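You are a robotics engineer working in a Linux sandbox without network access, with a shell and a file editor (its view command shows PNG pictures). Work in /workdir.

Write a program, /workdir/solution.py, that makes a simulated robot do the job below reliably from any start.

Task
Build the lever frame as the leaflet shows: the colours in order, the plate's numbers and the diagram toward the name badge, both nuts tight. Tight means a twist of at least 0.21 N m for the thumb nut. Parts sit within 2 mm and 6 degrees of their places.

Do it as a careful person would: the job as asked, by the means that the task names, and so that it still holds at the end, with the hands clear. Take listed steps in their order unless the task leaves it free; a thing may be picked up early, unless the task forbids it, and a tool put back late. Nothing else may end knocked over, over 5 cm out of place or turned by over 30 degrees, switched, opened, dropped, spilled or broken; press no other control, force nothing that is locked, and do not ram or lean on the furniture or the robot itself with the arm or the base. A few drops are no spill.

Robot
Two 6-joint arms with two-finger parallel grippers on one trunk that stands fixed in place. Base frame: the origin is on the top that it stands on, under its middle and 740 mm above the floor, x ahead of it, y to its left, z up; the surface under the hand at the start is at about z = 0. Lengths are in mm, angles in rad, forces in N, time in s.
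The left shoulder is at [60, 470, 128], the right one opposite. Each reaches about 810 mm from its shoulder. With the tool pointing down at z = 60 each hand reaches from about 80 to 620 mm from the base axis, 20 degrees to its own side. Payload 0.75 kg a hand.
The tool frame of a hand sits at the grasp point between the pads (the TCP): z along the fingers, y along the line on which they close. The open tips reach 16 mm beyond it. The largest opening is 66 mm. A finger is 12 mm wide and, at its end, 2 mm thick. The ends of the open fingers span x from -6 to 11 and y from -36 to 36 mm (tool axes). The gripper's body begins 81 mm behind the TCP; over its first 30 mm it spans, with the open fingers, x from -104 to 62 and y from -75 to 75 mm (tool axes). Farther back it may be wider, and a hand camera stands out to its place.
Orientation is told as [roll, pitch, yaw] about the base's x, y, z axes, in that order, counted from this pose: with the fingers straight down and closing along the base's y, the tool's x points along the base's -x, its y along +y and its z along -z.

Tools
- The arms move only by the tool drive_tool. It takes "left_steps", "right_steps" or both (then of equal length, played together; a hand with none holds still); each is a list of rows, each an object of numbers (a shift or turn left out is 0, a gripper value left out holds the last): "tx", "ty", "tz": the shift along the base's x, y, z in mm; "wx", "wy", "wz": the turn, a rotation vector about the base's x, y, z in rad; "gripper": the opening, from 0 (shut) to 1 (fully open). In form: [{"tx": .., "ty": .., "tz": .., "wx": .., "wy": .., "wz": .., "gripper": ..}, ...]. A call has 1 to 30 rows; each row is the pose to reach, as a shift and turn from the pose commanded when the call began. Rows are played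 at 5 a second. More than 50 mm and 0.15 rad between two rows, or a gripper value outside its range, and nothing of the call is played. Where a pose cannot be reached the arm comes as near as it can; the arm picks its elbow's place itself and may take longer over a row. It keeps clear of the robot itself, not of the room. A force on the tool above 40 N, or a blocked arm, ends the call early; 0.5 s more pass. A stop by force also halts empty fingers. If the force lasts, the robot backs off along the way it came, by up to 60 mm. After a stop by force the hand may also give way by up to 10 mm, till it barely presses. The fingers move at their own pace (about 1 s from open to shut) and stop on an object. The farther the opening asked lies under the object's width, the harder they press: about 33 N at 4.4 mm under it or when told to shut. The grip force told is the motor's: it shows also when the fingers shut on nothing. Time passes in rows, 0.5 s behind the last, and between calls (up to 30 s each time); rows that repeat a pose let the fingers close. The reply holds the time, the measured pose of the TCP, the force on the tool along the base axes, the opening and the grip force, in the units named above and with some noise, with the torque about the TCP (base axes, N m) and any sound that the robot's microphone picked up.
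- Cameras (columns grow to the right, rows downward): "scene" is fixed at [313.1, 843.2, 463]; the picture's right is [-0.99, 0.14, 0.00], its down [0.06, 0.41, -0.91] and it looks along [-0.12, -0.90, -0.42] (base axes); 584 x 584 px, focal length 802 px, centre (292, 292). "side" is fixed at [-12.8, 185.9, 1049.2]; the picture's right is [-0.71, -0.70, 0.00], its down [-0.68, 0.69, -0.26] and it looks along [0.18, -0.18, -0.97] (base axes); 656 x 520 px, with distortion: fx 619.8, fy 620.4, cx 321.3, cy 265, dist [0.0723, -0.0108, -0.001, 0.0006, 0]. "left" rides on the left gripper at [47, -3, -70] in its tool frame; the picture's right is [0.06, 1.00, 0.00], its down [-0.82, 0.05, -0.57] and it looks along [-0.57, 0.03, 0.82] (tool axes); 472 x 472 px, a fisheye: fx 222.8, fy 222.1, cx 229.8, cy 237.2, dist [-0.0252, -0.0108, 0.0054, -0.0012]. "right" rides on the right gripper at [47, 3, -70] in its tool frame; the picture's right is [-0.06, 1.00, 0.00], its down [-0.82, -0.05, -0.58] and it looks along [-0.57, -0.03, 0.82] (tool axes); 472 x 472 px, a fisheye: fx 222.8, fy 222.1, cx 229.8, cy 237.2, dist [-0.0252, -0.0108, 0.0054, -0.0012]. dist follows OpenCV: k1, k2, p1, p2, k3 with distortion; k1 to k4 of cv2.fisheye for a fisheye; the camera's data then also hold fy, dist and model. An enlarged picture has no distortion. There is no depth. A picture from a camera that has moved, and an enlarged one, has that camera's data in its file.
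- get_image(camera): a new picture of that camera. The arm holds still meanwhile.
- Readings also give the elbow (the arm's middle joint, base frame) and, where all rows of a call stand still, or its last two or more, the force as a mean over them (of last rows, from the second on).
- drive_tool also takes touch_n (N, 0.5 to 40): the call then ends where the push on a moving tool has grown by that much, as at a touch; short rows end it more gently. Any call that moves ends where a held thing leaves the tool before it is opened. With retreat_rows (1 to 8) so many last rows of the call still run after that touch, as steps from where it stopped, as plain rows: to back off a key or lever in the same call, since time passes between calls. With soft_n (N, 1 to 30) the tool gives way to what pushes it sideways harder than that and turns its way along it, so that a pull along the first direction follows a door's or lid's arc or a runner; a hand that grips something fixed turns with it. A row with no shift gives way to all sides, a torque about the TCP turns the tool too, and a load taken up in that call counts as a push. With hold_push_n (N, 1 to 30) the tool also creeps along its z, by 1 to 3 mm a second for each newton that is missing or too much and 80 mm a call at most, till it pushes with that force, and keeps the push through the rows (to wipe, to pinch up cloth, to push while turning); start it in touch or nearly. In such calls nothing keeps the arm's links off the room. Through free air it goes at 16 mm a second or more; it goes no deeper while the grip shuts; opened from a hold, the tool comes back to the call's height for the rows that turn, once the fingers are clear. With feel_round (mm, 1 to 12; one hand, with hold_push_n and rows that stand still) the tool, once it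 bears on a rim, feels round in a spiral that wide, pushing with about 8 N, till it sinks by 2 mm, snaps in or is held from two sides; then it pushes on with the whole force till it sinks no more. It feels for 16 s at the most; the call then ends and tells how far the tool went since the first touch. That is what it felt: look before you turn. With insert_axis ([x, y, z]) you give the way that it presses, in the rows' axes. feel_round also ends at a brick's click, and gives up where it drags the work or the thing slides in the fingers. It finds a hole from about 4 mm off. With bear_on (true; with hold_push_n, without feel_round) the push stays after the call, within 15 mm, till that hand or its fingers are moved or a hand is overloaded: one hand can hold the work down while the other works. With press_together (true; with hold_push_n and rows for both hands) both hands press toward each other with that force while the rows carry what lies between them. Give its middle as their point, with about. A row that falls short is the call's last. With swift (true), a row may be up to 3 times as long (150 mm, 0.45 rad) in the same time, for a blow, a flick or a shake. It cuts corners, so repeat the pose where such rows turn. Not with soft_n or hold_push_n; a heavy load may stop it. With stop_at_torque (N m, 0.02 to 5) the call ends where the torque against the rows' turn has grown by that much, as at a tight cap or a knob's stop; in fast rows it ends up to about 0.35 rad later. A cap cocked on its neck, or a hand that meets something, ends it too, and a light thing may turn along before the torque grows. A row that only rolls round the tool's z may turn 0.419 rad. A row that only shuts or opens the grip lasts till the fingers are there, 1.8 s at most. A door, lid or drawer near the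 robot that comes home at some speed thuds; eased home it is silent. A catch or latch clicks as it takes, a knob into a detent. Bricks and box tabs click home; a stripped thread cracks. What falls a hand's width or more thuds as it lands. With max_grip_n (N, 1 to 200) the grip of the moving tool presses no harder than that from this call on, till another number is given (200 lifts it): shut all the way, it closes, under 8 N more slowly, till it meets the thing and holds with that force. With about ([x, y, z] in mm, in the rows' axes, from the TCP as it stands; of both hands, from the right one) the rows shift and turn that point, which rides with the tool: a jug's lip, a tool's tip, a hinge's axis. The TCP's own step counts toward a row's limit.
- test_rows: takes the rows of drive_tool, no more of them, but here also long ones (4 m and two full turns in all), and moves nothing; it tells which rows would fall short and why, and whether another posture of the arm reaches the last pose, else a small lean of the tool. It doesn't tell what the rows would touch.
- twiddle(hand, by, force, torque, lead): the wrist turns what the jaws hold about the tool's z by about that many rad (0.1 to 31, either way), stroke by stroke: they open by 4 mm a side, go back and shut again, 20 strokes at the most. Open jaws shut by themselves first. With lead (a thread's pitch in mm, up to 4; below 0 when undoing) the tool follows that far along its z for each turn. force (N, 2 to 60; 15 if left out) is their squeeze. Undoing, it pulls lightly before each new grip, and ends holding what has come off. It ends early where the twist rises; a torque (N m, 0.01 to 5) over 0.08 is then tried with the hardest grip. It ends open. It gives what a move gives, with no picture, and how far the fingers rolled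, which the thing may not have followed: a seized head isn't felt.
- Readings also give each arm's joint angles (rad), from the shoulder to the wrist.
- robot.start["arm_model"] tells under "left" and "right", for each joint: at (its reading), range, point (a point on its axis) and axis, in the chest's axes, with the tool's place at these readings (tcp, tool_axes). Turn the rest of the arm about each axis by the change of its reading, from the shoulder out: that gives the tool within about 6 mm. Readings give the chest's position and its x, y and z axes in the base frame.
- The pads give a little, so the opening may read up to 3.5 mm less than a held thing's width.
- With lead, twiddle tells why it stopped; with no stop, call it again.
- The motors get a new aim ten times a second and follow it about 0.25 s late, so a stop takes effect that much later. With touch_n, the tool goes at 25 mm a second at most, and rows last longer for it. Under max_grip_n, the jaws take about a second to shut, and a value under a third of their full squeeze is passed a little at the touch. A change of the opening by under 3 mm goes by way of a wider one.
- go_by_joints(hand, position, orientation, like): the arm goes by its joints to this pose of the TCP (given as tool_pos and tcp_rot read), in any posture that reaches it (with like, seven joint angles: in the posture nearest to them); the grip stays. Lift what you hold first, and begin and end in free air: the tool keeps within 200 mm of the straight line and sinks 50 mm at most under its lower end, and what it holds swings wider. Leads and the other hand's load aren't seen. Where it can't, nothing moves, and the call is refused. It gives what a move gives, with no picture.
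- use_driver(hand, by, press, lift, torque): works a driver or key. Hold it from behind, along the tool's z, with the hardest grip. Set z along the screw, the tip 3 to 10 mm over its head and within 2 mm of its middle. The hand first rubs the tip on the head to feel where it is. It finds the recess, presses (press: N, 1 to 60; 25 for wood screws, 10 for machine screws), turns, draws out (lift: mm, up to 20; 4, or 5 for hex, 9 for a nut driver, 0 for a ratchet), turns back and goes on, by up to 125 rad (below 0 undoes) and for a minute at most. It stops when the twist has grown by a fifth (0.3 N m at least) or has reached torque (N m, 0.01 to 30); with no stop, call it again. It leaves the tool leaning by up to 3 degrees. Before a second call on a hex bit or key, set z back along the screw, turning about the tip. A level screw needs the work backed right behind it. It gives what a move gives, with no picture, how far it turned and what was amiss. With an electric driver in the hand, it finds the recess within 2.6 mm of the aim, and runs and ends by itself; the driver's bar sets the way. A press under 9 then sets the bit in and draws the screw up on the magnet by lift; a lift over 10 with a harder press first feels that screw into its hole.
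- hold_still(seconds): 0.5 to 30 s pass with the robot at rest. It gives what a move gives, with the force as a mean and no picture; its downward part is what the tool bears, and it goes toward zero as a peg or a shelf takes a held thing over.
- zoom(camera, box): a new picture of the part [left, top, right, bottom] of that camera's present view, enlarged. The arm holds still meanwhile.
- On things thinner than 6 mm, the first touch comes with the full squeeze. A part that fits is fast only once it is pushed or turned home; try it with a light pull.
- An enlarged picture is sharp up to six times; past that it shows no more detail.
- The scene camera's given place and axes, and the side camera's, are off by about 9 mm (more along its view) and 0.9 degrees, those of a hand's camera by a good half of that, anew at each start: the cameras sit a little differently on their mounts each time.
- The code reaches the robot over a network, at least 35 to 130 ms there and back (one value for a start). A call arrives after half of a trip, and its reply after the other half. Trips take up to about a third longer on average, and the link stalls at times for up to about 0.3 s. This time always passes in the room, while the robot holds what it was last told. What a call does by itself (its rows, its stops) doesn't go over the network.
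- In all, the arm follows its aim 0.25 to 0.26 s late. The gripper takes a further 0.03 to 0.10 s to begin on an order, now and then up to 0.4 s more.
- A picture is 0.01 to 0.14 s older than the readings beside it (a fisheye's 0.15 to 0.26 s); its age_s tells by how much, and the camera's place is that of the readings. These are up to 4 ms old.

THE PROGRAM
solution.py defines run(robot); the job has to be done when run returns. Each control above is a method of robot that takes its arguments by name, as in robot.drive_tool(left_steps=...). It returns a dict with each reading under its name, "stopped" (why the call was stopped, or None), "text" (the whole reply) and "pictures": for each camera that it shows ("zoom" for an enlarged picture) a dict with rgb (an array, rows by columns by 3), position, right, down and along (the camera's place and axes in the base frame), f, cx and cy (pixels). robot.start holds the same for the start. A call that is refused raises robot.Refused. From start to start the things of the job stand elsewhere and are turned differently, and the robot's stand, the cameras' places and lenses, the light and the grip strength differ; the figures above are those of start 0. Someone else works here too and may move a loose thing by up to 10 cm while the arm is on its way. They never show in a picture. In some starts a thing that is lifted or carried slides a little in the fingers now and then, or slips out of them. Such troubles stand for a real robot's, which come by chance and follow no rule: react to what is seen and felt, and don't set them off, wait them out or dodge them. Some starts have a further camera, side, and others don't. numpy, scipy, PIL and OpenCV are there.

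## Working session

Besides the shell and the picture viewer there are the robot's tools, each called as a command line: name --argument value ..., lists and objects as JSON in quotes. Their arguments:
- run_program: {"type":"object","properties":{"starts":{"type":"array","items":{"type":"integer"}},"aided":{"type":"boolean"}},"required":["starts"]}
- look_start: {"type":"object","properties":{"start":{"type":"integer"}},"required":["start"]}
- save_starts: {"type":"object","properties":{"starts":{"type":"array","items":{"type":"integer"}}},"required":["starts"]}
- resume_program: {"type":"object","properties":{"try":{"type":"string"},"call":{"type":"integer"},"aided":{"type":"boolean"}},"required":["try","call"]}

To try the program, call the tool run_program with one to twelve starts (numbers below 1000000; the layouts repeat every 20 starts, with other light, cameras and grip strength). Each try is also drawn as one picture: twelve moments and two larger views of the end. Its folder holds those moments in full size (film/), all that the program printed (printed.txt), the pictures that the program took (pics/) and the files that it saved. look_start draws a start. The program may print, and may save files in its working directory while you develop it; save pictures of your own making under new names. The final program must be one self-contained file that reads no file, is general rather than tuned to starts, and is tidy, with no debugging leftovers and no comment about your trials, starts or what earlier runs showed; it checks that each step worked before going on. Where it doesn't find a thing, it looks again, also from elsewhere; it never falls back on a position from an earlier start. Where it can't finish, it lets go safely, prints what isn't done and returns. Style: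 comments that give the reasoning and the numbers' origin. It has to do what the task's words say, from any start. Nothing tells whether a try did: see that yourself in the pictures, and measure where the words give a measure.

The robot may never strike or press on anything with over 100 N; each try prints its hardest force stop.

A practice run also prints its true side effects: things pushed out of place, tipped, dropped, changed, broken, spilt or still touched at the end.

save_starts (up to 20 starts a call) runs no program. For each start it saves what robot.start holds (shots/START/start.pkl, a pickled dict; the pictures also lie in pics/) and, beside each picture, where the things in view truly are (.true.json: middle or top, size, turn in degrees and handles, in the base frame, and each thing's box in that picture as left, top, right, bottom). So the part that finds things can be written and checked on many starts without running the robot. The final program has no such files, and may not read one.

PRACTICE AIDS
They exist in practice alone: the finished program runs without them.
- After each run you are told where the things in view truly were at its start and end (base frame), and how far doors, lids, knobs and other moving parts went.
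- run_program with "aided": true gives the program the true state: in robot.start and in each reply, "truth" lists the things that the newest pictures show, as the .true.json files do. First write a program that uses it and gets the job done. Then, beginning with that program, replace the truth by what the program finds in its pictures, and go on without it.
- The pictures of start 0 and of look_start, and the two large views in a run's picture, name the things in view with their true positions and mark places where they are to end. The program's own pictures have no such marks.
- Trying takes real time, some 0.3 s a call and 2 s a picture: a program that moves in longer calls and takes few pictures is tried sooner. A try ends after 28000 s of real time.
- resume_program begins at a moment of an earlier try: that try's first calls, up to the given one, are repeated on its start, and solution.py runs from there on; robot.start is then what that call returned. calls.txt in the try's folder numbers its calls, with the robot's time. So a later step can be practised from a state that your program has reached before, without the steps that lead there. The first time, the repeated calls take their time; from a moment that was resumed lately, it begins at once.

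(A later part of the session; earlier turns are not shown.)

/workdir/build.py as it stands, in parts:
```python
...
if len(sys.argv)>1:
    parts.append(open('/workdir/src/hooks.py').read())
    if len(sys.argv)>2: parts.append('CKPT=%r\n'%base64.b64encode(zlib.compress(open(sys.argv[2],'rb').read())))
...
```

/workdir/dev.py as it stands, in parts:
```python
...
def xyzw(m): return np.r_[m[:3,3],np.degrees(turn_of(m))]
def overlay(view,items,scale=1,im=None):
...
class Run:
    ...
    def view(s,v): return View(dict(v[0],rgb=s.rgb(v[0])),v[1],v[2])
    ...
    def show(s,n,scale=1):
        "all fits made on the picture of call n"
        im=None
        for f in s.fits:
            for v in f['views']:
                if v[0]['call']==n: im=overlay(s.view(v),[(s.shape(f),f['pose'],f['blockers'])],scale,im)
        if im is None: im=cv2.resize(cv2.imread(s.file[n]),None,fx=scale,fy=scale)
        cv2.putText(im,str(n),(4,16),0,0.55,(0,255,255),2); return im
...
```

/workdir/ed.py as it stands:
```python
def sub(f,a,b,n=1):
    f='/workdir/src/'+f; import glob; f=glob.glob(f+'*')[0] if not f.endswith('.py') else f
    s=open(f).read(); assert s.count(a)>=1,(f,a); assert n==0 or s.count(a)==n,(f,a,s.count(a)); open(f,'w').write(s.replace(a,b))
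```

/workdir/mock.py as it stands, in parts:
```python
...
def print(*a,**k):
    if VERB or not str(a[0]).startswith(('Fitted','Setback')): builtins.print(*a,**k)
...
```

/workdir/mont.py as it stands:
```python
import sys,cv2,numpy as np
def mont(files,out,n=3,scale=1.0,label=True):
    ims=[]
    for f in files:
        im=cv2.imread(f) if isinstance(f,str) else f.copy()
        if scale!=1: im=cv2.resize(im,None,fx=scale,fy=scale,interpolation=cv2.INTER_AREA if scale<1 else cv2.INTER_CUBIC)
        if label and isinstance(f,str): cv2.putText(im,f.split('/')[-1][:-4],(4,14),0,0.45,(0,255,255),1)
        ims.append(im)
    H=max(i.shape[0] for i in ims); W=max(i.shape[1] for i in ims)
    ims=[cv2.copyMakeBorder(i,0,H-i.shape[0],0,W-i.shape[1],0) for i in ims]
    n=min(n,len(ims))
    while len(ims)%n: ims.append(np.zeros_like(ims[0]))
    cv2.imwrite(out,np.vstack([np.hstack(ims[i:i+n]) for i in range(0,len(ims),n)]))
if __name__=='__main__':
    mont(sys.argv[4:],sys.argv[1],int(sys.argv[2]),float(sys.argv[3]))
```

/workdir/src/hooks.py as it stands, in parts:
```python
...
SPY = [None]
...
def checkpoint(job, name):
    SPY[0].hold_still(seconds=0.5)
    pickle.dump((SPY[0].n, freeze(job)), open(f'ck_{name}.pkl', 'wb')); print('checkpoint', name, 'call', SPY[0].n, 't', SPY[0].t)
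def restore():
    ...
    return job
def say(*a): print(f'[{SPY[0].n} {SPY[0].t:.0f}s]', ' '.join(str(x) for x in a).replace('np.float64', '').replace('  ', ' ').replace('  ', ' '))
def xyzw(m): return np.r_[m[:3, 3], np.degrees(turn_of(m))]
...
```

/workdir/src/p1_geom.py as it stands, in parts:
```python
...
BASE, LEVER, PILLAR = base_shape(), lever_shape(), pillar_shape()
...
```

```bash
cd /workdir && cat dev.py ed.py lg.sh mocks.sh; ls; ls runs | tail -30
```

```text
import sys,pickle,json,time,glob,os
import numpy as np, cv2
for f in sorted(glob.glob('/workdir/src/p[0-9]*.py')): exec(open(f).read())
from mont import mont
np.set_printoptions(precision=2,suppress=True,linewidth=170)
def xyzw(m): return np.r_[m[:3,3],np.degrees(turn_of(m))]
def overlay(view,items,scale=1,im=None):
    if im is None: im=cv2.resize(view.lens['rgb'][:,:,::-1],None,fx=scale,fy=scale,interpolation=cv2.INTER_CUBIC)
    for shape,place,bl in items:
        o=Outline(view,shape,place,bl)
        if not len(o.pixels): continue
        d=view.edge_offsets(o.pixels,o.normals,2)
        for u,n,e,w in zip(o.pixels,o.normals,d,o.weights):
            if w<0.05: continue
            p=(u+0.5)*scale-0.5; t=np.array([-n[1],n[0]])*1.2*scale**.5
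            cv2.line(im,tuple(np.round((p-t)*16).astype(int)),tuple(np.round((p+t)*16).astype(int)),(0,255,0) if abs(e)<0.7 else (0,0,255),1,cv2.LINE_AA,4)
    return im
def truth(s):
    th={}
    for c in ['scene','side','left','right']:
        p=f'/workdir/shots/{s%20}/pics/000_{c}.true.json'
        if os.path.exists(p):
            for t in json.load(open(p))['things']: th[t['name']]=t
    return th
class Run:
    def __init__(s,name):
        s.dir=glob.glob(f'/workdir/runs/{name}')[0]; s.log=pickle.load(open(s.dir+'/log.pkl','rb')); s.__dict__.update(s.log); s.start=int(s.dir.split('start')[-1])
        files=sorted(glob.glob(s.dir+'/pics/*.png'),key=lambda f:int(os.path.basename(f).split('_')[0]))
        calls=s.log.get('pics') or [int(l.split()[0]) for l in open(s.dir+'/calls.txt') if l.split()[-1] in('zoom','get_image')]
        s.file=dict(zip(calls[::-1],files[::-1]))
    def rgb(s,lens): return cv2.imread(s.file[lens['call']])[:,:,::-1].copy()
    def view(s,v): return View(dict(v[0],rgb=s.rgb(v[0])),v[1],v[2])
    def shape(s,f):
        if isinstance(f['shape'],str): return globals()[f['shape']]
        x=Shape(1); x.__dict__.update(f['shape']); return x
    def show(s,n,scale=1):
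        "all fits made on the picture of call n"
        im=None
        for f in s.fits:
            for v in f['views']:
                if v[0]['call']==n: im=overlay(s.view(v),[(s.shape(f),f['pose'],f['blockers'])],scale,im)
        if im is None: im=cv2.resize(cv2.imread(s.file[n]),None,fx=scale,fy=scale)
        cv2.putText(im,str(n),(4,16),0,0.55,(0,255,255),2); return im
    def true(s,n=None):
        "newest truth of each thing up to call n"
        out={}
        for k,tr in s.truth:
            if n is not None and k>n: break
            for t in tr: out[t['name']]=t
        return out
def mkarm(fr):
    a=object.__new__(Arm); a.__dict__.update(fr[3]); return a

def say(*a): print(*a)
def thaw(o, seen):
    if isinstance(o, tuple) and o and isinstance(o[0], str) and o[0][:1] == '@':
        if o[0] == '@spy': return None
        if o[0] == '@tuple': return tuple(thaw(o[1], seen))
        if o[0] == '@shape': return globals()[o[1]]
        if o[2] not in seen:
            seen[o[2]] = x = object.__new__(globals()[o[1]]); x.__dict__.update(thaw(o[3], seen))
        return seen[o[2]]
    if isinstance(o, dict): return {k: thaw(v, seen) for k, v in o.items()}
    if isinstance(o, list): return [thaw(v, seen) for v in o]
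    return o
def loadjob(run,name='fail'): return thaw(pickle.load(open(glob.glob(f'/workdir/runs/{run}')[0]+f'/ck_{name}.pkl','rb'))[1],{})
def sub(f,a,b,n=1):
    f='/workdir/src/'+f; import glob; f=glob.glob(f+'*')[0] if not f.endswith('.py') else f
    s=open(f).read(); assert s.count(a)>=1,(f,a); assert n==0 or s.count(a)==n,(f,a,s.count(a)); open(f,'w').write(s.replace(a,b))
#!/bin/bash
# lg.sh RUN from to : log lines between these calls
f=runs/$1/say.txt; [ -f $f ] || f=runs/$1/printed.txt
awk -v a=$2 -v b=$3 '/^\[[0-9]+ /{n=substr($1,2)+0; if(n>=a&&n<=b) print}' $f | sed 's/(the readings are from after the stop)//; s/; the commanded pose is now the measured one//; s/array//' | cut -c1-${W:-200}
#!/bin/bash
# mocks.sh "args" "args" ... two at a time
printf '%s\n' "$@" | xargs -P2 -I{} sh -c 'OMP_NUM_THREADS=1 OPENBLAS_NUM_THREADS=1 timeout 280 python3 /workdir/mock.py {} > "/tmp/mk_{}.txt" 2>&1'
for a in "$@"; do echo "== $a"; cut -c1-200 "/tmp/mk_$a.txt" | tail -${N:-14}; done
b1.py
b2.py
b3.py
b4.py
b5.py
base_fit.pkl
build.py
bundle.py
dev.py
ed.py
fitbase.py
fitbase2.py
fitfing.py
fitkin.py
fitlever.py
lg.sh
lib0.py
mock.py
mocks.sh
mont.py
obs0.5.pkl
obs0.pkl
pics
poses_v.pkl
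runs
shots
solution.py
src
src_old1
src_old2
src_old3
start0
starts.txt
t1.py
t10.py
t11.py
t12.py
t13.py
t14.py
t15.py
t2.py
t20.py
t21.py
t22.py
t23.py
t24.py
t3.py
t30.py
t31.py
t32.py
t33.py
t34.py
t35.py
t36.py
t4.py
t5.py
t6.py
t7.py
t8.py
t9.py
t_paint.py
v
vis0.py
024_start19
024_start2
025_start18
026_start19
026_start3
027_start19
028_start20
028_start21
028_start22
028_start23
028_start24
028_start25
028_start26
028_start27
028_start28
028_start29
028_start30
028_start31
029_start32
029_start33
029_start34
029_start35
029_start36
029_start37
029_start38
029_start39
029_start40
029_start41
029_start42
029_start44
```

```bash
cd /workdir && cp -r src src_old4 && python3 - <<'E'
from ed import sub
sub('hooks.py', """def say(*a): print(f'[{SPY[0].n} {SPY[0].t:.0f}s]', ' '.join(str(x) for x in a).replace('np.float64', '').replace('  ', ' ').replace('  ', ' '))""",
"""def say(*a):
    with open('say.txt', 'a') as f: print(f'[{SPY[0].n} {SPY[0].t:.0f}s]', ' '.join(str(x) for x in a).replace('np.float64', '').replace('  ', ' ').replace('  ', ' '), file=f)""")
sub('hooks.py', """; print('checkpoint', name, 'call', SPY[0].n, 't', SPY[0].t)""", """; say('checkpoint', name)""")
E
cat mock.py; ls runs/029_start36; ls runs/029_start36/film
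```

```text
"""Logic test without the simulator: ideal vision, a crude world. python3 mock.py START SEED [slip] [move] [-v]"""
import sys,pickle,json,glob,time,collections
import numpy as np, cv2
for f in sorted(glob.glob('/workdir/src/p[0-9]*.py')): exec(compile(open(f).read(),f,'exec'))
np.set_printoptions(precision=1,suppress=True,linewidth=170)
VERB='-v' in sys.argv; args=[a for a in sys.argv[1:] if a[0]!='-']
START,SEED=int(args[0]),int(args[1]); SLIP=float(args[2]) if len(args)>2 else 0; MOVE=float(args[3]) if len(args)>3 else 0
ONLY=args[4] if len(args)>4 else ''
rng=np.random.default_rng(SEED)
def xyzw(m): return np.r_[m[:3,3],np.degrees(turn_of(m))]
def say(*a):
    if VERB or a[0] in('TROUBLE',): print(f'[{R.n} {R.t:.0f}]',*a)
def report(job,part=None): return ''
class Thing:
    def __init__(s,name,shape,p): s.name,s.shape,s.pose,s.holder,s.local=name,shape,p,None,None
SH={'base':BASE,'signal':LEVER,'pillar':PILLAR,'plate':PLATE,'nut':NUT,'diagram':DIAGRAM}
W=[]
for c in ['scene','side','left','right']:
    try: th=json.load(open(f'shots/{START}/pics/000_{c}.true.json'))['things']
    except FileNotFoundError: continue
    for t in th:
        sh=next((v for k,v in SH.items() if k in t['name']),None)
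        if sh and not any(np.linalg.norm(w.pose[:2,3]-t['centre'][:2])<3 for w in W):
            W.append(Thing(t['name'],sh,standing(*t['centre'][:2],{BASE:0,PLATE:18}.get(sh,6),np.radians(t['yaw']))))
assert len(W)==13,len(W)
B=next(w for w in W if w.shape is BASE)
class Refused(Exception): pass
class Robot:
    Refused=Refused
    def __init__(s):
        s.start=pickle.load(open(f'shots/{START}/start.pkl','rb')); s.t=0; s.n=0; s.k={}; s.calls=collections.Counter(); s.bumps={}
        for side in('left','right'):
            k=object.__new__(Arm); k.side=side; m,ch=s.start['arm_model'][side],np.array(s.start['chest position'])
            k.home=np.array(m['at'])[JOINTS]; k.points=np.array(m['point'])[JOINTS]+ch; k.axes=unit(np.array(m['axis'])[JOINTS]); k.limits=np.array(m['range'])[JOINTS]
            k.home_tool=from_axes(*m['tool_axes'],m['tcp']+ch); k.q=k.home.copy(); k.gap=66.; k.cmd=hand_at(*k.home_tool[:3,3]); k.qc=k.solve(k.cmd,k.q); k.bias=k.qc-k.q-DROOP*s.reach(k); k.tq=0.02
            k.pic=s.start['pictures'][side]; k.mount=inverse(k.home_tool)@camera_of(k.pic); k.nut=None; k.squeeze=200; s.k[side]=k
    def reach(s,k): return np.linalg.norm((apply(k.forward(k.q)[0],(0,0,-110))-k.points[1])[:2])/400
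    def reply(s,name,dt):
        s.n+=1; s.t+=dt+0.15; s.calls[name]+=1; out=dict(stopped=None,text='',time=s.t)
        for side,k in s.k.items():
            m=k.forward(k.q)[0]; r=(m@POINTING_DOWN)[:3,:3]
            out[side+'_tool_pos']=m[:3,3]; out[side+'_tcp_rot']=[np.arctan2(r[2,1],r[2,2]),-np.arcsin(r[2,0]),np.arctan2(r[1,0],r[0,0])]
            out[side+'_joint angles']=np.insert(k.q,2,0); out[side+'_finger_gap']=k.gap; out[side+'_ft_torque']=[0,0,k.tq]
        return out
    def hold_still(s,seconds): return s.reply('hold',seconds)
    def test_rows(s,**k): return s.reply('test',0)
    def get_image(s,camera,name=None):
        k=s.k[camera]; c=k.forward(k.q)[0]@k.mount; out=s.reply('pic',0)
        out['pictures']={name or camera:dict(k.pic,position=c[:3,3],right=c[:3,0],down=c[:3,1],along=c[:3,2])}; return out
    def zoom(s,camera,box):
        assert 0<=box[0]<box[2]<=472 and 0<=box[1]<box[3]<=472,box
        return s.get_image(camera,'zoom')
    def land(s,w,fall):
        w.holder=None; loc=inverse(B.pose)@w.pose
        if not fall:
            seats={LEVER:[standing(x,ROW_Y,18) for x in SOCKET_X],PILLAR:[standing(x,ROW_Y,18) for x in(-122,122)],NUT:[standing(x,ROW_Y,65) for x in(-122,122)],PLATE:[standing(0,ROW_Y,PLATE_Z)],DIAGRAM:[standing(0,44,18)]}[w.shape]
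            for seat in seats:
                if np.linalg.norm(loc[:3,3]-seat[:3,3])<6:
                    w.pose=B.pose@seat
                    if w.shape in ROUND_SHAPES: w.pose=level(w.pose@standing(0,0,0,yaw_of(loc)),seat[2,3])
                    elif abs(wrap(yaw_of(loc)))>0.2: print('!! WRONG WAY ROUND',w.name)
                    return
            h=heights(w.shape,w.pose).min()
            if h>4: print('!! let go in the air',w.name,h)
            if tilt_of(w.pose)<0.15: w.pose=level(w.pose,0)
            else: w.pose=raised(w.pose,-h)
            if VERB: print('   put down',w.name,xyzw(w.pose))
            return
        rests=[np.eye(4)]+TOPPLED.get(w.shape,[])*3
        for _ in range(200):
            p=standing(*(w.pose[:2,3]+rng.normal(size=2)*(30+_)),0,rng.uniform(-np.pi,np.pi) if w.shape not in(PLATE,DIAGRAM) else yaw_of(w.pose)+rng.normal()*.2)@rests[rng.integers(len(rests))]
            if all(clearance(w.shape,p,o.shape,o.pose)>1 for o in W if o is not w) and clearance(w.shape,p,LEAFLET,np.eye(4))>1: break
        w.pose=p; print(f'[{s.n}] ** dropped',w.name,xyzw(p))
    def fingers(s,k,g):
        tool=k.forward(k.q)[0]; held=next((w for w in W if w.holder is k),None)
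        if g>k.gap+1 or g>60:
            k.gap=g; k.nut=None
            if held: s.land(held,False)
        elif g<k.gap-1 and not held and not k.nut:
            pts=np.array([(x,y,z) for x in(-1,3.7,8.5) for z in(4,8,11,13,15.5) for y in np.arange(-k.gap/2,k.gap/2,.25)])
            for w in W:
                if w is B: continue
                so=w.shape.solids_at(w.pose); ins=(so[...,:3]@apply(tool,pts).T+so[...,3:]<0).all(1).any(0)
                if ins.any():
                    lo,hi=pts[ins,1].min(),pts[ins,1].max()
                    if hi-lo<g: continue
                    k.gap=hi-lo-.5
                    if w.shape is NUT and k.gap>23: k.gap=28.
                    if w.shape is PILLAR and 13<k.gap<18: k.gap=17.
                    VERB and print('   grasp',w.name,xyzw(inverse(w.pose)@tool@POINTING_DOWN),lo,hi); loc=inverse(B.pose)@w.pose
                    if w.shape is NUT and abs(abs(loc[0,3])-122)<1 and abs(loc[1,3]-ROW_Y)<1: k.nut=w; return
                    w.holder=k; w.local=inverse(tool)@w.pose; w.local[1,3]-=(lo+hi)/2; w.pose=tool@w.local; return
            k.gap=g
    def drive_tool(s,left_steps=None,right_steps=None,max_grip_n=None):
        k=s.k['left' if left_steps else 'right']; rows=left_steps or right_steps; assert 1<=len(rows)<=30; c0=k.cmd; dt=0.5
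        if max_grip_n: k.squeeze=max_grip_n
        for r in rows:
            c=moved(c0,np.array([r[a] for a in('tx','ty','tz','wx','wy','wz')])); d=difference(c,k.cmd)
            assert np.linalg.norm(d[:3])<=50 and np.linalg.norm(d[3:])<=0.15,d
            k.cmd=c; dt+=0.2; before=k.forward(k.q)[0]
            try: k.qc=k.solve(c,k.qc)
            except Trouble: print('!! unreachable row',c[:3,3])
            if (k.qc<k.limits[:,0]).any() or (k.qc>k.limits[:,1]).any(): s.bumps.setdefault((k.side,'joint limit'),(s.n,k.qc.round(2))); 
            rc=s.reach(k); aim=k.qc-k.bias-DROOP*rc; lag=FRICTION_LAG*[1,rc,1,1,1,1]
            k.q=np.clip(k.q,aim-lag,aim+lag); tool=k.forward(k.q)[0]
            if 'gripper' in r: assert 0<=r['gripper']<=1; s.fingers(k,r['gripper']*66); dt+=0.6
            k.tq=0.02 if not k.nut else k.tq
            if k.nut:
                turn=-difference(tool,before)[5]; z=k.nut.pose[2,3]-turn*4/6.283; k.nut.pose[2,3]=max(z,NUT_Z)
                if z<NUT_Z: k.tq=min(k.tq+turn*1.43,0.2 if k.squeeze<20 else .42)
            for w in W:
                if w.holder is k:
                    w.pose=tool@w.local
                    if ONLY in w.name and heights(w.shape,w.pose).min()>30 and np.linalg.norm(d[:3])>15 and rng.random()<SLIP: s.land(w,True); k.gap=0.3
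            held=next((w for w in W if w.holder is k),None); o=s.k['right' if k.side=='left' else 'left']
            for nm,sh,p in [('hand',hand_shape(round(k.gap)),tool)]+([(held.name,held.shape,held.pose)] if held else []):
                for n2,s2,p2 in [(w.name,w.shape,w.pose) for w in W if w is not held and w is not k.nut]+[('leaflet',LEAFLET,np.eye(4)),('other hand',hand_shape(66),o.forward(o.q)[0])]:
                    if np.linalg.norm(p2[:3,3]-p[:3,3])>330 and n2!='leaflet': continue
                    fitting=nm!='hand' and(n2==B.name or 'plate' in nm and('signal' in n2 or 'pillar' in n2))
                    g=clearance(sh,p,s2,p2)
                    if g<-2.5 and not fitting: s.bumps.setdefault((k.side,nm,n2),(s.n,round(g,1)))
                if heights(sh,p).min()<-3: s.bumps.setdefault((k.side,nm,'table'),(s.n,round(heights(sh,p).min(),1)))
            if MOVE and not held and np.linalg.norm(d[:3])>20 and rng.random()<MOVE:
                free=[w for w in W if not w.holder and ONLY in w.name and w is not B and np.linalg.norm((w.pose-B.pose)[:2,3])>140]
                if free:
                    w=min(free,key=lambda w:np.linalg.norm((w.pose-tool)[:2,3]))
                    for _ in range(50):
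                        p=moved(w.pose,np.r_[rng.uniform(-70,70,2),0,0,0,rng.normal()*.2])
                        if all(clearance(w.shape,p,o.shape,o.pose)>5 for o in W if o is not w) and clearance(w.shape,p,LEAFLET,np.eye(4))>5 and clearance(w.shape,p,hand_shape(66),tool)>5: w.pose=p; print(f'[{s.n}] ** moved',w.name,xyzw(p)); break
        return s.reply('drive',dt)
R=Robot()
def fit(views,shape,guess,spread,blockers=NOTHING,pivot=(0,0,0),starts=4):
    if shape not in SH.values(): return Fit(np.eye(4),110,100,.9,np.eye(6)*1e3)
    for w in W:
        if w.shape is shape:
            p=w.pose; d=difference(inverse(guess)@p,np.eye(4))
            if shape in ROUND_SHAPES:
                per=np.pi/6 if shape is NUT else 1e-3; p=p@standing(0,0,0,-(d[5]-wrap(d[5],per))); d=difference(inverse(guess)@p,np.eye(4)); d[5]=0
            d[:3]=apply(inverse(guess)@p,pivot)-pivot
            if (np.abs(d)<3.5*np.array(spread)+[.5,.5,.5,.01,.01,.01]).all():
                n=sum(Outline(v,shape,p,blockers).weights.sum() for v in views)
                if n>=8: return Fit(p,n,.9*n,.8,np.diag([100]*3+[1e7]*3))
    return Fit(guess,100,30,.2,np.eye(6))
def search(view,shape,rests,middle,half,yaws,blockers=NOTHING,most=8,possible=None):
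    out=[]
    for w in W:
        if w.shape is shape and np.abs(w.pose[:2,3]-middle).max()<half and not w.holder and(possible is None or possible(w.pose)):
            ok=any(np.linalg.norm(difference(standing(*w.pose[:2,3],0,y)@standing(0,0,r[2,3])@from_axes(*r[:3,:3].T,(0,0,0)),w.pose)*[0,0,.025,1,1,1])<.35 for y in yaws for r in rests) or shape in ROUND_SHAPES and any(abs(tilt_of(r)-tilt_of(w.pose))<.2 and abs(r[2,3]-w.pose[2,3])<12 for r in rests)
            if ok and Outline(view,shape,w.pose,blockers).weights.sum()>.15*len(shape.points): out.append(w.pose)
    return out[:most]
def paint_of(view,place,blockers): return min(W,key=lambda w:np.linalg.norm((w.pose-place)[:3,3])).name.split()[0]
import builtins
def print(*a,**k):
    if VERB or not str(a[0]).startswith(('Fitted','Setback')): builtins.print(*a,**k)
t=time.time(); run(R)
print('start',START,'seed',SEED,'sim',round(R.t),'cpu',round(time.time()-t),dict(R.calls),'\n bumps',R.bumps)
bad=[w.name for w in W if w is not B and (np.abs((inverse(B.pose)@w.pose)[:2,3])>[130,50]).any() or w.holder]
print(' ends',[k.forward(k.q)[0][:3,3] for k in R.k.values()],'OFF:',bad)
calls.txt
ck_lever.pkl
ck_pillar.pkl
ck_plate.pkl
ck_trouble337.pkl
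ck_trouble356.pkl
ck_trouble362.pkl
ck_trouble365.pkl
ck_trouble368.pkl
ck_trouble371.pkl
film
film.png
log.pkl
pics
printed.txt
solution.py
00_0s.png
01_28s.png
02_54s.png
03_75s.png
04_108s.png
05_141s.png
06_185s.png
07_232s.png
08_292s.png
09_371s.png
10_458s.png
11_549s.png
```

```bash
cd /workdir && for s in 32 33 34 35 36 37 38 39 40 41 42 44; do echo "== $s"; grep -h "TROUBLE" runs/029_start$s/printed.txt | sed 's/(the readings are from after the stop)//; s/; the commanded pose is now the measured one//; s/array//' | cut -c1-210 | head -4; done
```

```text
== 32
[312 458s] TROUBLE the plate catches on a stud ('thought', ([280., 52., 55., 1., 1., -76.]), 'true', [([274.0, 53.0, 58.0], -76.0, 2)], 'base', [([292.0, 59.0, 36.0], -76.0, 0)])
[318 468s] TROUBLE the right arm: it fell short ('thought', ([275., 43., 119., -4., -2., -78.]), 'true', [([270.0, 49.0, 137.0], -74.0, 35), ([269.0, 40.0, 104.0], -78.0, 21)], 'base', [([294.0, 30.0, 63.0], -7
[323 475s] TROUBLE the right arm: stopped in row 8 (right hand): the held thing left the tool ('thought', ([256., 50., 212., -0., -1., -77.]), 'true', [([268.0, 40.0, 105.0], -79.0, 22), ([253.0, 0.0, 108.0], -
[380 600s] TROUBLE the right arm: stopped in row 9 (right hand): the force on the tool passed its limit at 40 N  ('thought', ([484., -70., 6., -4., 5., 90.]), 'true', [([251.0, 4.0, 113.0], -77.0, 25)], 'base',
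== 33
[145 204s] TROUBLE the black lever does not sit in its place ('thought', ([278., 20., 5., 2., -3., -91.]), 'true', [([269.0, 21.0, 79.0], -91.0, 0)], 'base', [([287.0, 35.0, 36.0], -91.0, 0)])
== 34
[65 94s] TROUBLE the left arm: stopped in row 9 (left hand): the held thing left the tool ('thought', ([289., 287., 153., -0., -2., -80.]), 'true', [([307.0, 343.0, 98.0], -80.0, 0), ([289.0, 387.0, 42.0], -78.
[119 299s] TROUBLE the left arm: it fell short ('thought', ([ 170., 19., 25., -4., -0., -114.]), 'true', [([165.0, 11.0, 87.0], 63.0, 10), ([172.0, 27.0, 84.0], -110.0, 12)], 'base', [([286.0, 59.0, 36.0], -82.
[122 303s] TROUBLE the left hand finds no free way ('thought', ([ 170., 19., 25., -4., -0., -114.]), 'true', [([173.0, 27.0, 84.0], -110.0, 12)], 'base', [([286.0, 59.0, 36.0], -82.0, 0)])
[125 307s] TROUBLE the left hand finds no free way ('thought', ([ 170., 19., 24., -4., -0., -114.]), 'true', [([173.0, 27.0, 84.0], -110.0, 12)], 'base', [([286.0, 59.0, 36.0], -82.0, 0)])
== 35
== 36
[338 496s] TROUBLE the left arm: stopped in row 1 (left hand): the held thing left the tool ('thought', ([166., 15., 37., -0., -0., -81.]), 'true', [([133.0, 26.0, 15.0], 122.0, 146), ([210.0, -384.0, 13.0], 91
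[357 520s] TROUBLE the left arm: stopped in row 2 (left hand): the force on the tool passed its limit at 40 N  ('thought', ([122., 27., -8., 0., 0., 22.]), 'true', [([122.0, 29.0, 7.0], 127.0, 180), ([210.0, -3
[363 531s] TROUBLE the left hand finds no free way ('thought', ([122., 27., -8., 0., 0., 22.]), 'true', [([122.0, 29.0, 7.0], 127.0, 180), ([210.0, -384.0, 13.0], 91.0, 0)], 'base', [([286.0, 68.0, 36.0], -85.0
[366 535s] TROUBLE the left hand finds no free way ('thought', ([122., 27., -8., 0., 0., 22.]), 'true', [([122.0, 29.0, 7.0], 127.0, 180), ([210.0, -384.0, 13.0], 91.0, 0)], 'base', [([286.0, 68.0, 36.0], -85.0
== 37
== 38
[146 204s] TROUBLE the black lever does not sit in its place ('thought', ([277., 39., 5., 2., -3., -98.]), 'true', [([270.0, 45.0, 79.0], -98.0, 0)], 'base', [([290.0, 57.0, 36.0], -98.0, 0)])
== 39
[64 96s] TROUBLE the left arm: stopped in row 10 (left hand): the held thing left the tool ('thought', ([291., 265., 150., -1., -2., -93.]), 'true', [([316.0, 343.0, 99.0], -81.0, 0), ([307.0, 391.0, 34.0], -81
[81 171s] TROUBLE the brown lever is not where it was ('thought', ([305., 336., 26., -78., 61., 70.]), 'true', [([307.0, 391.0, 34.0], -81.0, 72)], 'base', [([294.0, 43.0, 36.0], -98.0, 0)])
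[119 214s] TROUBLE the left arm: it fell short ('thought', ([174., 29., 27., -9., -12., -77.]), 'true', [([163.0, 45.0, 90.0], 102.0, 16)], 'base', [([294.0, 43.0, 36.0], -98.0, 0)])
[239 432s] TROUBLE the left arm: it fell short ('thought', ([100., 292., 22., 6., -6., 58.]), 'true', [([142.0, 296.0, 93.0], -123.0, 2), ([104.0, 282.0, 78.0], 57.0, 6)], 'base', [([294.0, 43.0, 36.0], -98.0, 
== 40
[326 468s] TROUBLE the right arm: stopped in row 5 (right hand): the force on the tool passed its limit at 42 N  ('thought', ([148., -45., 17., 2., -0., 0.]), 'true', [([149.0, -50.0, 14.0], 101.0, 62), ([208.0
[335 486s] TROUBLE the nut is not seen in the fingers ('thought', ([ 166., 14., 27., -1., -4., -180.]), 'true', [([162.0, 8.0, 16.0], -29.0, 92), ([208.0, -390.0, 13.0], 90.0, 0)], 'base', [([268.0, 33.0, 36.0]
[345 501s] TROUBLE the right arm: it fell short ('thought', ([ 148., 26., 29., 1., 4., -177.]), 'true', [([165.0, 16.0, 14.0], 145.0, 89), ([208.0, -390.0, 13.0], 90.0, 0)], 'base', [([268.0, 33.0, 36.0], -85.0
[350 510s] TROUBLE the right arm: it fell short ('thought', ([176., 7., 147., 1., 5., 179.]), 'true', [([166.0, 16.0, 14.0], 146.0, 89), ([208.0, -390.0, 13.0], 90.0, 0), ([191.0, -3.0, 133.0], 158.0, 84)], 'ba
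== 41
[85 126s] TROUBLE the left arm: stopped in row 8 (left hand): the held thing left the tool ('thought', ([214., 348., 154., 0., -1., -81.]), 'true', [([217.0, 383.0, 99.0], -83.0, 0), ([214.0, 382.0, 67.0], -83.
[202 333s] TROUBLE the left arm: stopped in row 3 (left hand): the force on the tool passed its limit at 40 N  ('thought', ([295., -27., 45., -1., -7., -77.]), 'true', [([297.0, -21.0, 91.0], -78.0, 6)], 'base'
[597 1000s] TROUBLE the nut does not slip on ('thought', ([297., -70., 81., -0., -0., 95.]), 'true', [([252.0, 171.0, 64.0], -75.0, 0), ([303.0, -69.0, 78.0], 169.0, 2), ([301.0, -69.0, 88.0], 169.0, 1)], 'base
== 42
[72 108s] TROUBLE the left arm: stopped in row 2 (left hand): the force on the tool passed its limit at 42 N  ('thought', ([239., 106., 42., -1., -7., -76.]), 'true', [([234.0, 111.0, 90.0], -76.0, 6)], 'base',
[187 284s] TROUBLE the left arm: stopped in row 2 (left hand): the force on the tool passed its limit at 42 N  ('thought', ([270., -9., 44., -1., -7., -76.]), 'true', [([264.0, -5.0, 90.0], -79.0, 7)], 'base', 
[215 318s] TROUBLE the left arm: stopped in row 3 (left hand): the force on the tool passed its limit at 42 N  ('thought', ([271., -8., 46., -1., -7., -76.]), 'true', [([264.0, -4.0, 90.0], -75.0, 7)], 'base', 
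[231 337s] TROUBLE the left arm: stopped in row 3 (left hand): the force on the tool passed its limit at 42 N  ('thought', ([270., -9., 46., -1., -7., -75.]), 'true', [([266.0, -5.0, 90.0], -76.0, 7)], 'base', 
== 44
[301 447s] TROUBLE the plate is not seen in the fingers ('thought', ([256., 26., 73., 1., 0., -87.]), 'true', [([260.0, 22.0, 116.0], -90.0, 57)], 'base', [([269.0, 30.0, 36.0], -85.0, 0)])
[309 458s] TROUBLE the plate is not seen in the fingers ('thought', ([163., -53., 45., 1., 1., -93.]), 'true', [([177.0, -47.0, 89.0], -104.0, 90)], 'base', [([229.0, 7.0, 39.0], -85.0, 1)])
[317 470s] TROUBLE the plate is not seen in the fingers ('thought', ([141., -54., 33., -1., 1., -87.]), 'true', [([143.0, -43.0, 72.0], -88.0, 89)], 'base', [([229.0, 7.0, 39.0], -85.0, 1)])
[325 481s] TROUBLE the plate is not seen in the fingers ('thought', ([146., -51., 34., -0., -0., -88.]), 'true', [([149.0, -39.0, 71.0], -90.0, 89)], 'base', [([229.0, 7.0, 39.0], -85.0, 1)])
```

```bash
cd /workdir && ./lg.sh 029_start42 0 90 | cut -c1-150 | grep -v spot; echo; ./lg.sh 029_start33 128 165 | cut -c1-150
```

```text
[26 61s] survey 3.8 [0.98, 0.96, 0.95, 0.93, 0.95, 0.94, 0.95, 0.95, 0.95, 0.93] [271.6 43.7 0. 0. 0. -75.7]
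[36 64s] FOUND red lever [237.2 386.3 6. 0. 0. -89.8]
[36 64s] FOUND black lever [237.6 329.6 6. 0. 0. -90.3]
[36 64s] FOUND blue lever [323.4 274.5 6. 0. 0. -90.1]
[36 64s] FOUND brown lever [324. 386.6 6. 0. 0. -89.6]
[36 64s] FOUND white lever [237.5 274.3 6. 0. 0. -90.3]
[36 64s] FOUND yellow lever [323.4 330.1 6. 0. 0. -90.1]
[41 69s] FOUND diagram [ 372.8 -285.4 6.  0.  0. -90.3]
[44 69s] FOUND plate [ 283.4 -285.1 18.  0.  0. -90.3]
[48 69s] FOUND pillar [ 204.4 -169.6 6.  0.  0. -0. ]
[48 69s] FOUND pillar [ 204.3 -219.3 6.  0.  0.  0. ]
[51 69s] FOUND nut [ 206.4 -389.7 6.  0.  0. 14.7]
[51 69s] FOUND nut [ 206.9 -324.5 6.  0.  0. 15.3]
[51 69s] STEP set_lever yellow lever
[54 82s] check yellow lever 0.9 [ 0. -0.5 0.8 -0.1 0.2 -0.1]
[59 90s] gap 4.8 [-0.7 -0.3 -0.3 0. -0.1 0.4]
[64 99s] sight yellow lever 0.68 [ 1.3 -5.6 2. -1.9 -0.4 -0.4] 4.6
[65 99s]  base 0.82 452 [-0.3 -0.2 -0.1 0.1 0.1 -0. ]
[72 108s] TROUBLE the left arm: stopped in row 2 (left hand): the force on the tool passed its limit at 42 N  ('thought', ([239., 106., 42., -1., -7.,
[78 116s]  wide 0.5 0.83
[78 116s] sight yellow lever 0.83 [ -2.1 -1.1 -12.7 -1.9 0.3 0.6] 4.5
[79 116s]  base 0.81 438 [-0.2 -0.1 0.1 -0. -0. -0.1]
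[87 128s]  wide 0.72 0.89
[87 128s] sight yellow lever 0.89 [-4.3 5.3 0.5 5.2 2.3 1.7] 4.6
[88 128s]  base 0.83 376 [ 0.1 0.3 0.4 -0. 0. 0. ]
[88 128s] SEAT yellow lever [ 0.3 -1.7 9.3 5.6 0.9 0.9]

[132 190s] sight black lever 0.94 [-0.6 0.1 -0.2 1. -0.1 -0.2] 4.9
[133 190s]  base 0.84 372 [ 0.1 0.4 -0.5 -0. 0. 0.1]
[139 199s]  wide 0.73 0.91
[139 199s] sight black lever 0.91 [ 1.7 4.3 -9.9 1.2 -1.1 0.1] 4.9
[140 199s]  base 0.79 344 [ 0.1 -0.1 0.3 0. 0. -0. ]
[140 199s] SEAT black lever [ 1.1 3.9 -9.5 1.5 -1.5 -0. ]
[144 202s]  base 0.8 490 [-0.3 0.2 0.2 0. -0. -0.1]
[144 202s]  wide 0.8 0.95
[144 202s] CONFIRM black lever 0.95 [ 1.3 5.1 -13.6 3.6 -0.7 -0. ] -12.2
[145 204s] TROUBLE the black lever does not sit in its place ('thought', ([278., 20., 5., 2., -3., -91.]), 'true', [([269.0, 21.0, 79.0], -91.0, 0)], 
[151 214s] check black lever 0.87 [-0. -5.2 12.8 -3.8 -1.5 0.3]
[153 218s] gap 10.3 [-0.8 0.3 0.6 -0.2 0. -0.4]
[157 224s] sight black lever 0.79 [-0.7 -0.8 0.1 -0.1 3.3 -0.2] 10.3
[163 235s] check black lever 0.91 [ 1.3 0.1 0.4 0.3 -0. 0.1]
```

```bash
cd /workdir && cat > /tmp/a.py <<'E'
from dev import *
r=Run('029_start33')
ims=[]
for f in r.fits:
    if f['shape']=='LEVER' and 138<=f['n']<=145:
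        v=r.view(f['views'][0]); im=overlay(v,[(LEVER,f['pose'],f['blockers'])],1)
        cv2.putText(im,f"{f['n']} {f['support']:.2f} z{f['pose'][2,3]:.0f}",(4,16),0,0.55,(0,255,255),2); ims.append(im); print(f['n'],im.shape,f['support'],xyzw(f['pose']))
mont(ims[-4:],'v/a.png',2)
E
PYTHONPATH=. python3 /tmp/a.py; cat mont.py
```

```text
import sys,cv2,numpy as np
def mont(files,out,n=3,scale=1.0,label=True):
    ims=[]
    for f in files:
        im=cv2.imread(f) if isinstance(f,str) else f.copy()
        if scale!=1: im=cv2.resize(im,None,fx=scale,fy=scale,interpolation=cv2.INTER_AREA if scale<1 else cv2.INTER_CUBIC)
        if label and isinstance(f,str): cv2.putText(im,f.split('/')[-1][:-4],(4,14),0,0.45,(0,255,255),1)
        ims.append(im)
    H=max(i.shape[0] for i in ims); W=max(i.shape[1] for i in ims)
    ims=[cv2.copyMakeBorder(i,0,H-i.shape[0],0,W-i.shape[1],0) for i in ims]
    n=min(n,len(ims))
    while len(ims)%n: ims.append(np.zeros_like(ims[0]))
    cv2.imwrite(out,np.vstack([np.hstack(ims[i:i+n]) for i in range(0,len(ims),n)]))
if __name__=='__main__':
    mont(sys.argv[4:],sys.argv[1],int(sys.argv[2]),float(sys.argv[3]))Traceback (most recent call last):
  File "/tmp/a.py", line 1, in <module>
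    from dev import *
  File "/workdir/dev.py", line 2, in <module>
    import numpy as np, cv2
ModuleNotFoundError: No module named 'cv2'
```

```bash
cd /workdir && echo $PYTHONPATH; cp /tmp/a.py ta.py; python3 ta.py
```

```text
139 (472, 472, 3) 0.7268877972808555 [272.06  21.43  19.56  -0.72  -0.38 -91.05]
139 (472, 472, 3) 0.9100772122226204 [276.62  20.     8.95   0.01  -2.41 -90.96]
144 (472, 472, 3) 0.8011198867180963 [272.36  21.61  18.23   0.34  -0.07 -90.98]
144 (472, 472, 3) 0.9524076372687073 [277.91  20.15   5.05   2.25  -3.47 -90.96]
```

View /workdir/v/a.png

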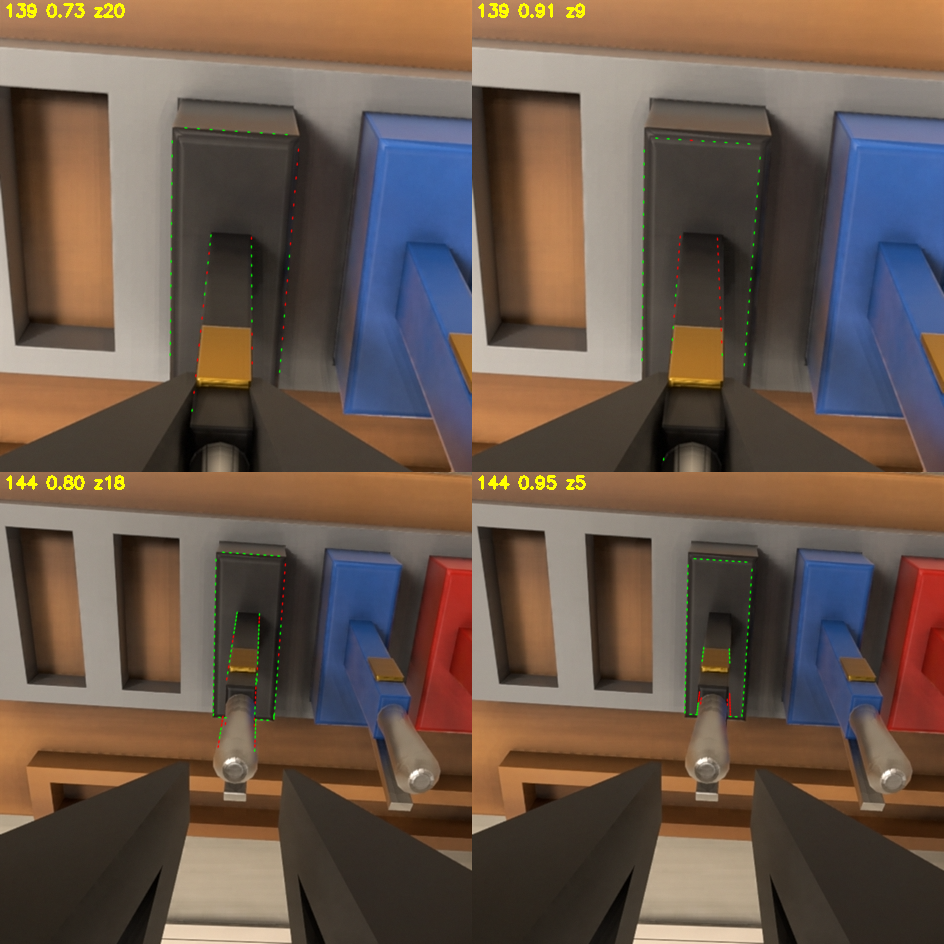

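```bash
cd /workdir && ./lg.sh 029_start34 64 121 | cut -c1-170; ls runs/029_start34/pics | wc -l
```

```text
[65 94s] TROUBLE the left arm: stopped in row 9 (left hand): the held thing left the tool ('thought', ([289., 287., 153., -0., -2., -80.]), 'true', [([307.0, 343.0, 98.0]
[70 100s] check blue lever 0.93 [-0.2 0. 1.5 -0.2 0.1 -0.1]
[71 100s] check black lever 0.93 [-1.6 -0.7 -0.3 -0. 0.1 0.3]
[72 100s] check white lever 0.97 [ 0.2 -0.1 -1.5 0.1 -0.1 0.3]
[73 100s]  wide 0.69 0.85
[73 100s] check red lever 0.85 [-2.5 0. -1.1 -0.4 2.4 0.5]
[74 100s]  wide 0.54 0.68
[74 100s] check brown lever 0.68 [-1.4 1. 0.7 1. 1.9 -0.6]
[83 202s]   turned 0.69 0.57
[83 202s]  spot lever 1 0.81 113 -> 0.69 0.66 92 [309. 329. 26. -41. -75. -73.]
[83 202s] FOUND yellow lever [308.7 328.6 26.4 -41.1 -75.5 -72.8]
[85 236s] check brown lever 0.69 [ 0.2 -0. 0.9 0.1 -0. -0.3]
[89 242s] gap 4.8 [ 0. -0.7 0.2 0.3 -0.6 0.4]
[93 254s] sight brown lever 0.99 [-0.1 0.6 1.1 1.3 -0.1 -0.3] 4.8
[103 267s]  wide 0.52 0.71
[103 267s] check yellow lever 0.71 [ -4.9 -0.7 6.7 -5.1 -10.4 9.4]
[106 273s] gap 9.9 [ 0.1 -1.9 -0.7 0.1 0.2 -0.9]
[119 299s] TROUBLE the left arm: it fell short ('thought', ([ 170., 19., 25., -4., -0., -114.]), 'true', [([165.0, 11.0, 87.0], 63.0, 10), ([172.0, 27.0, 84.0], -110.0, 1
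108
```

```bash
cd /workdir && cat > ta.py <<'E'
from dev import *
r=Run('029_start34')
print(sorted(k for k in r.file if 64<k<122))
ks=[k for k in sorted(r.file) if 64<k<122]
mont([r.show(k) for k in (75,83,103,110) if k in r.file] ,'v/a.png',2)
E
python3 ta.py
```

```text
[70, 71, 72, 73, 74, 76, 78, 80, 82, 83, 85, 93, 103]
```

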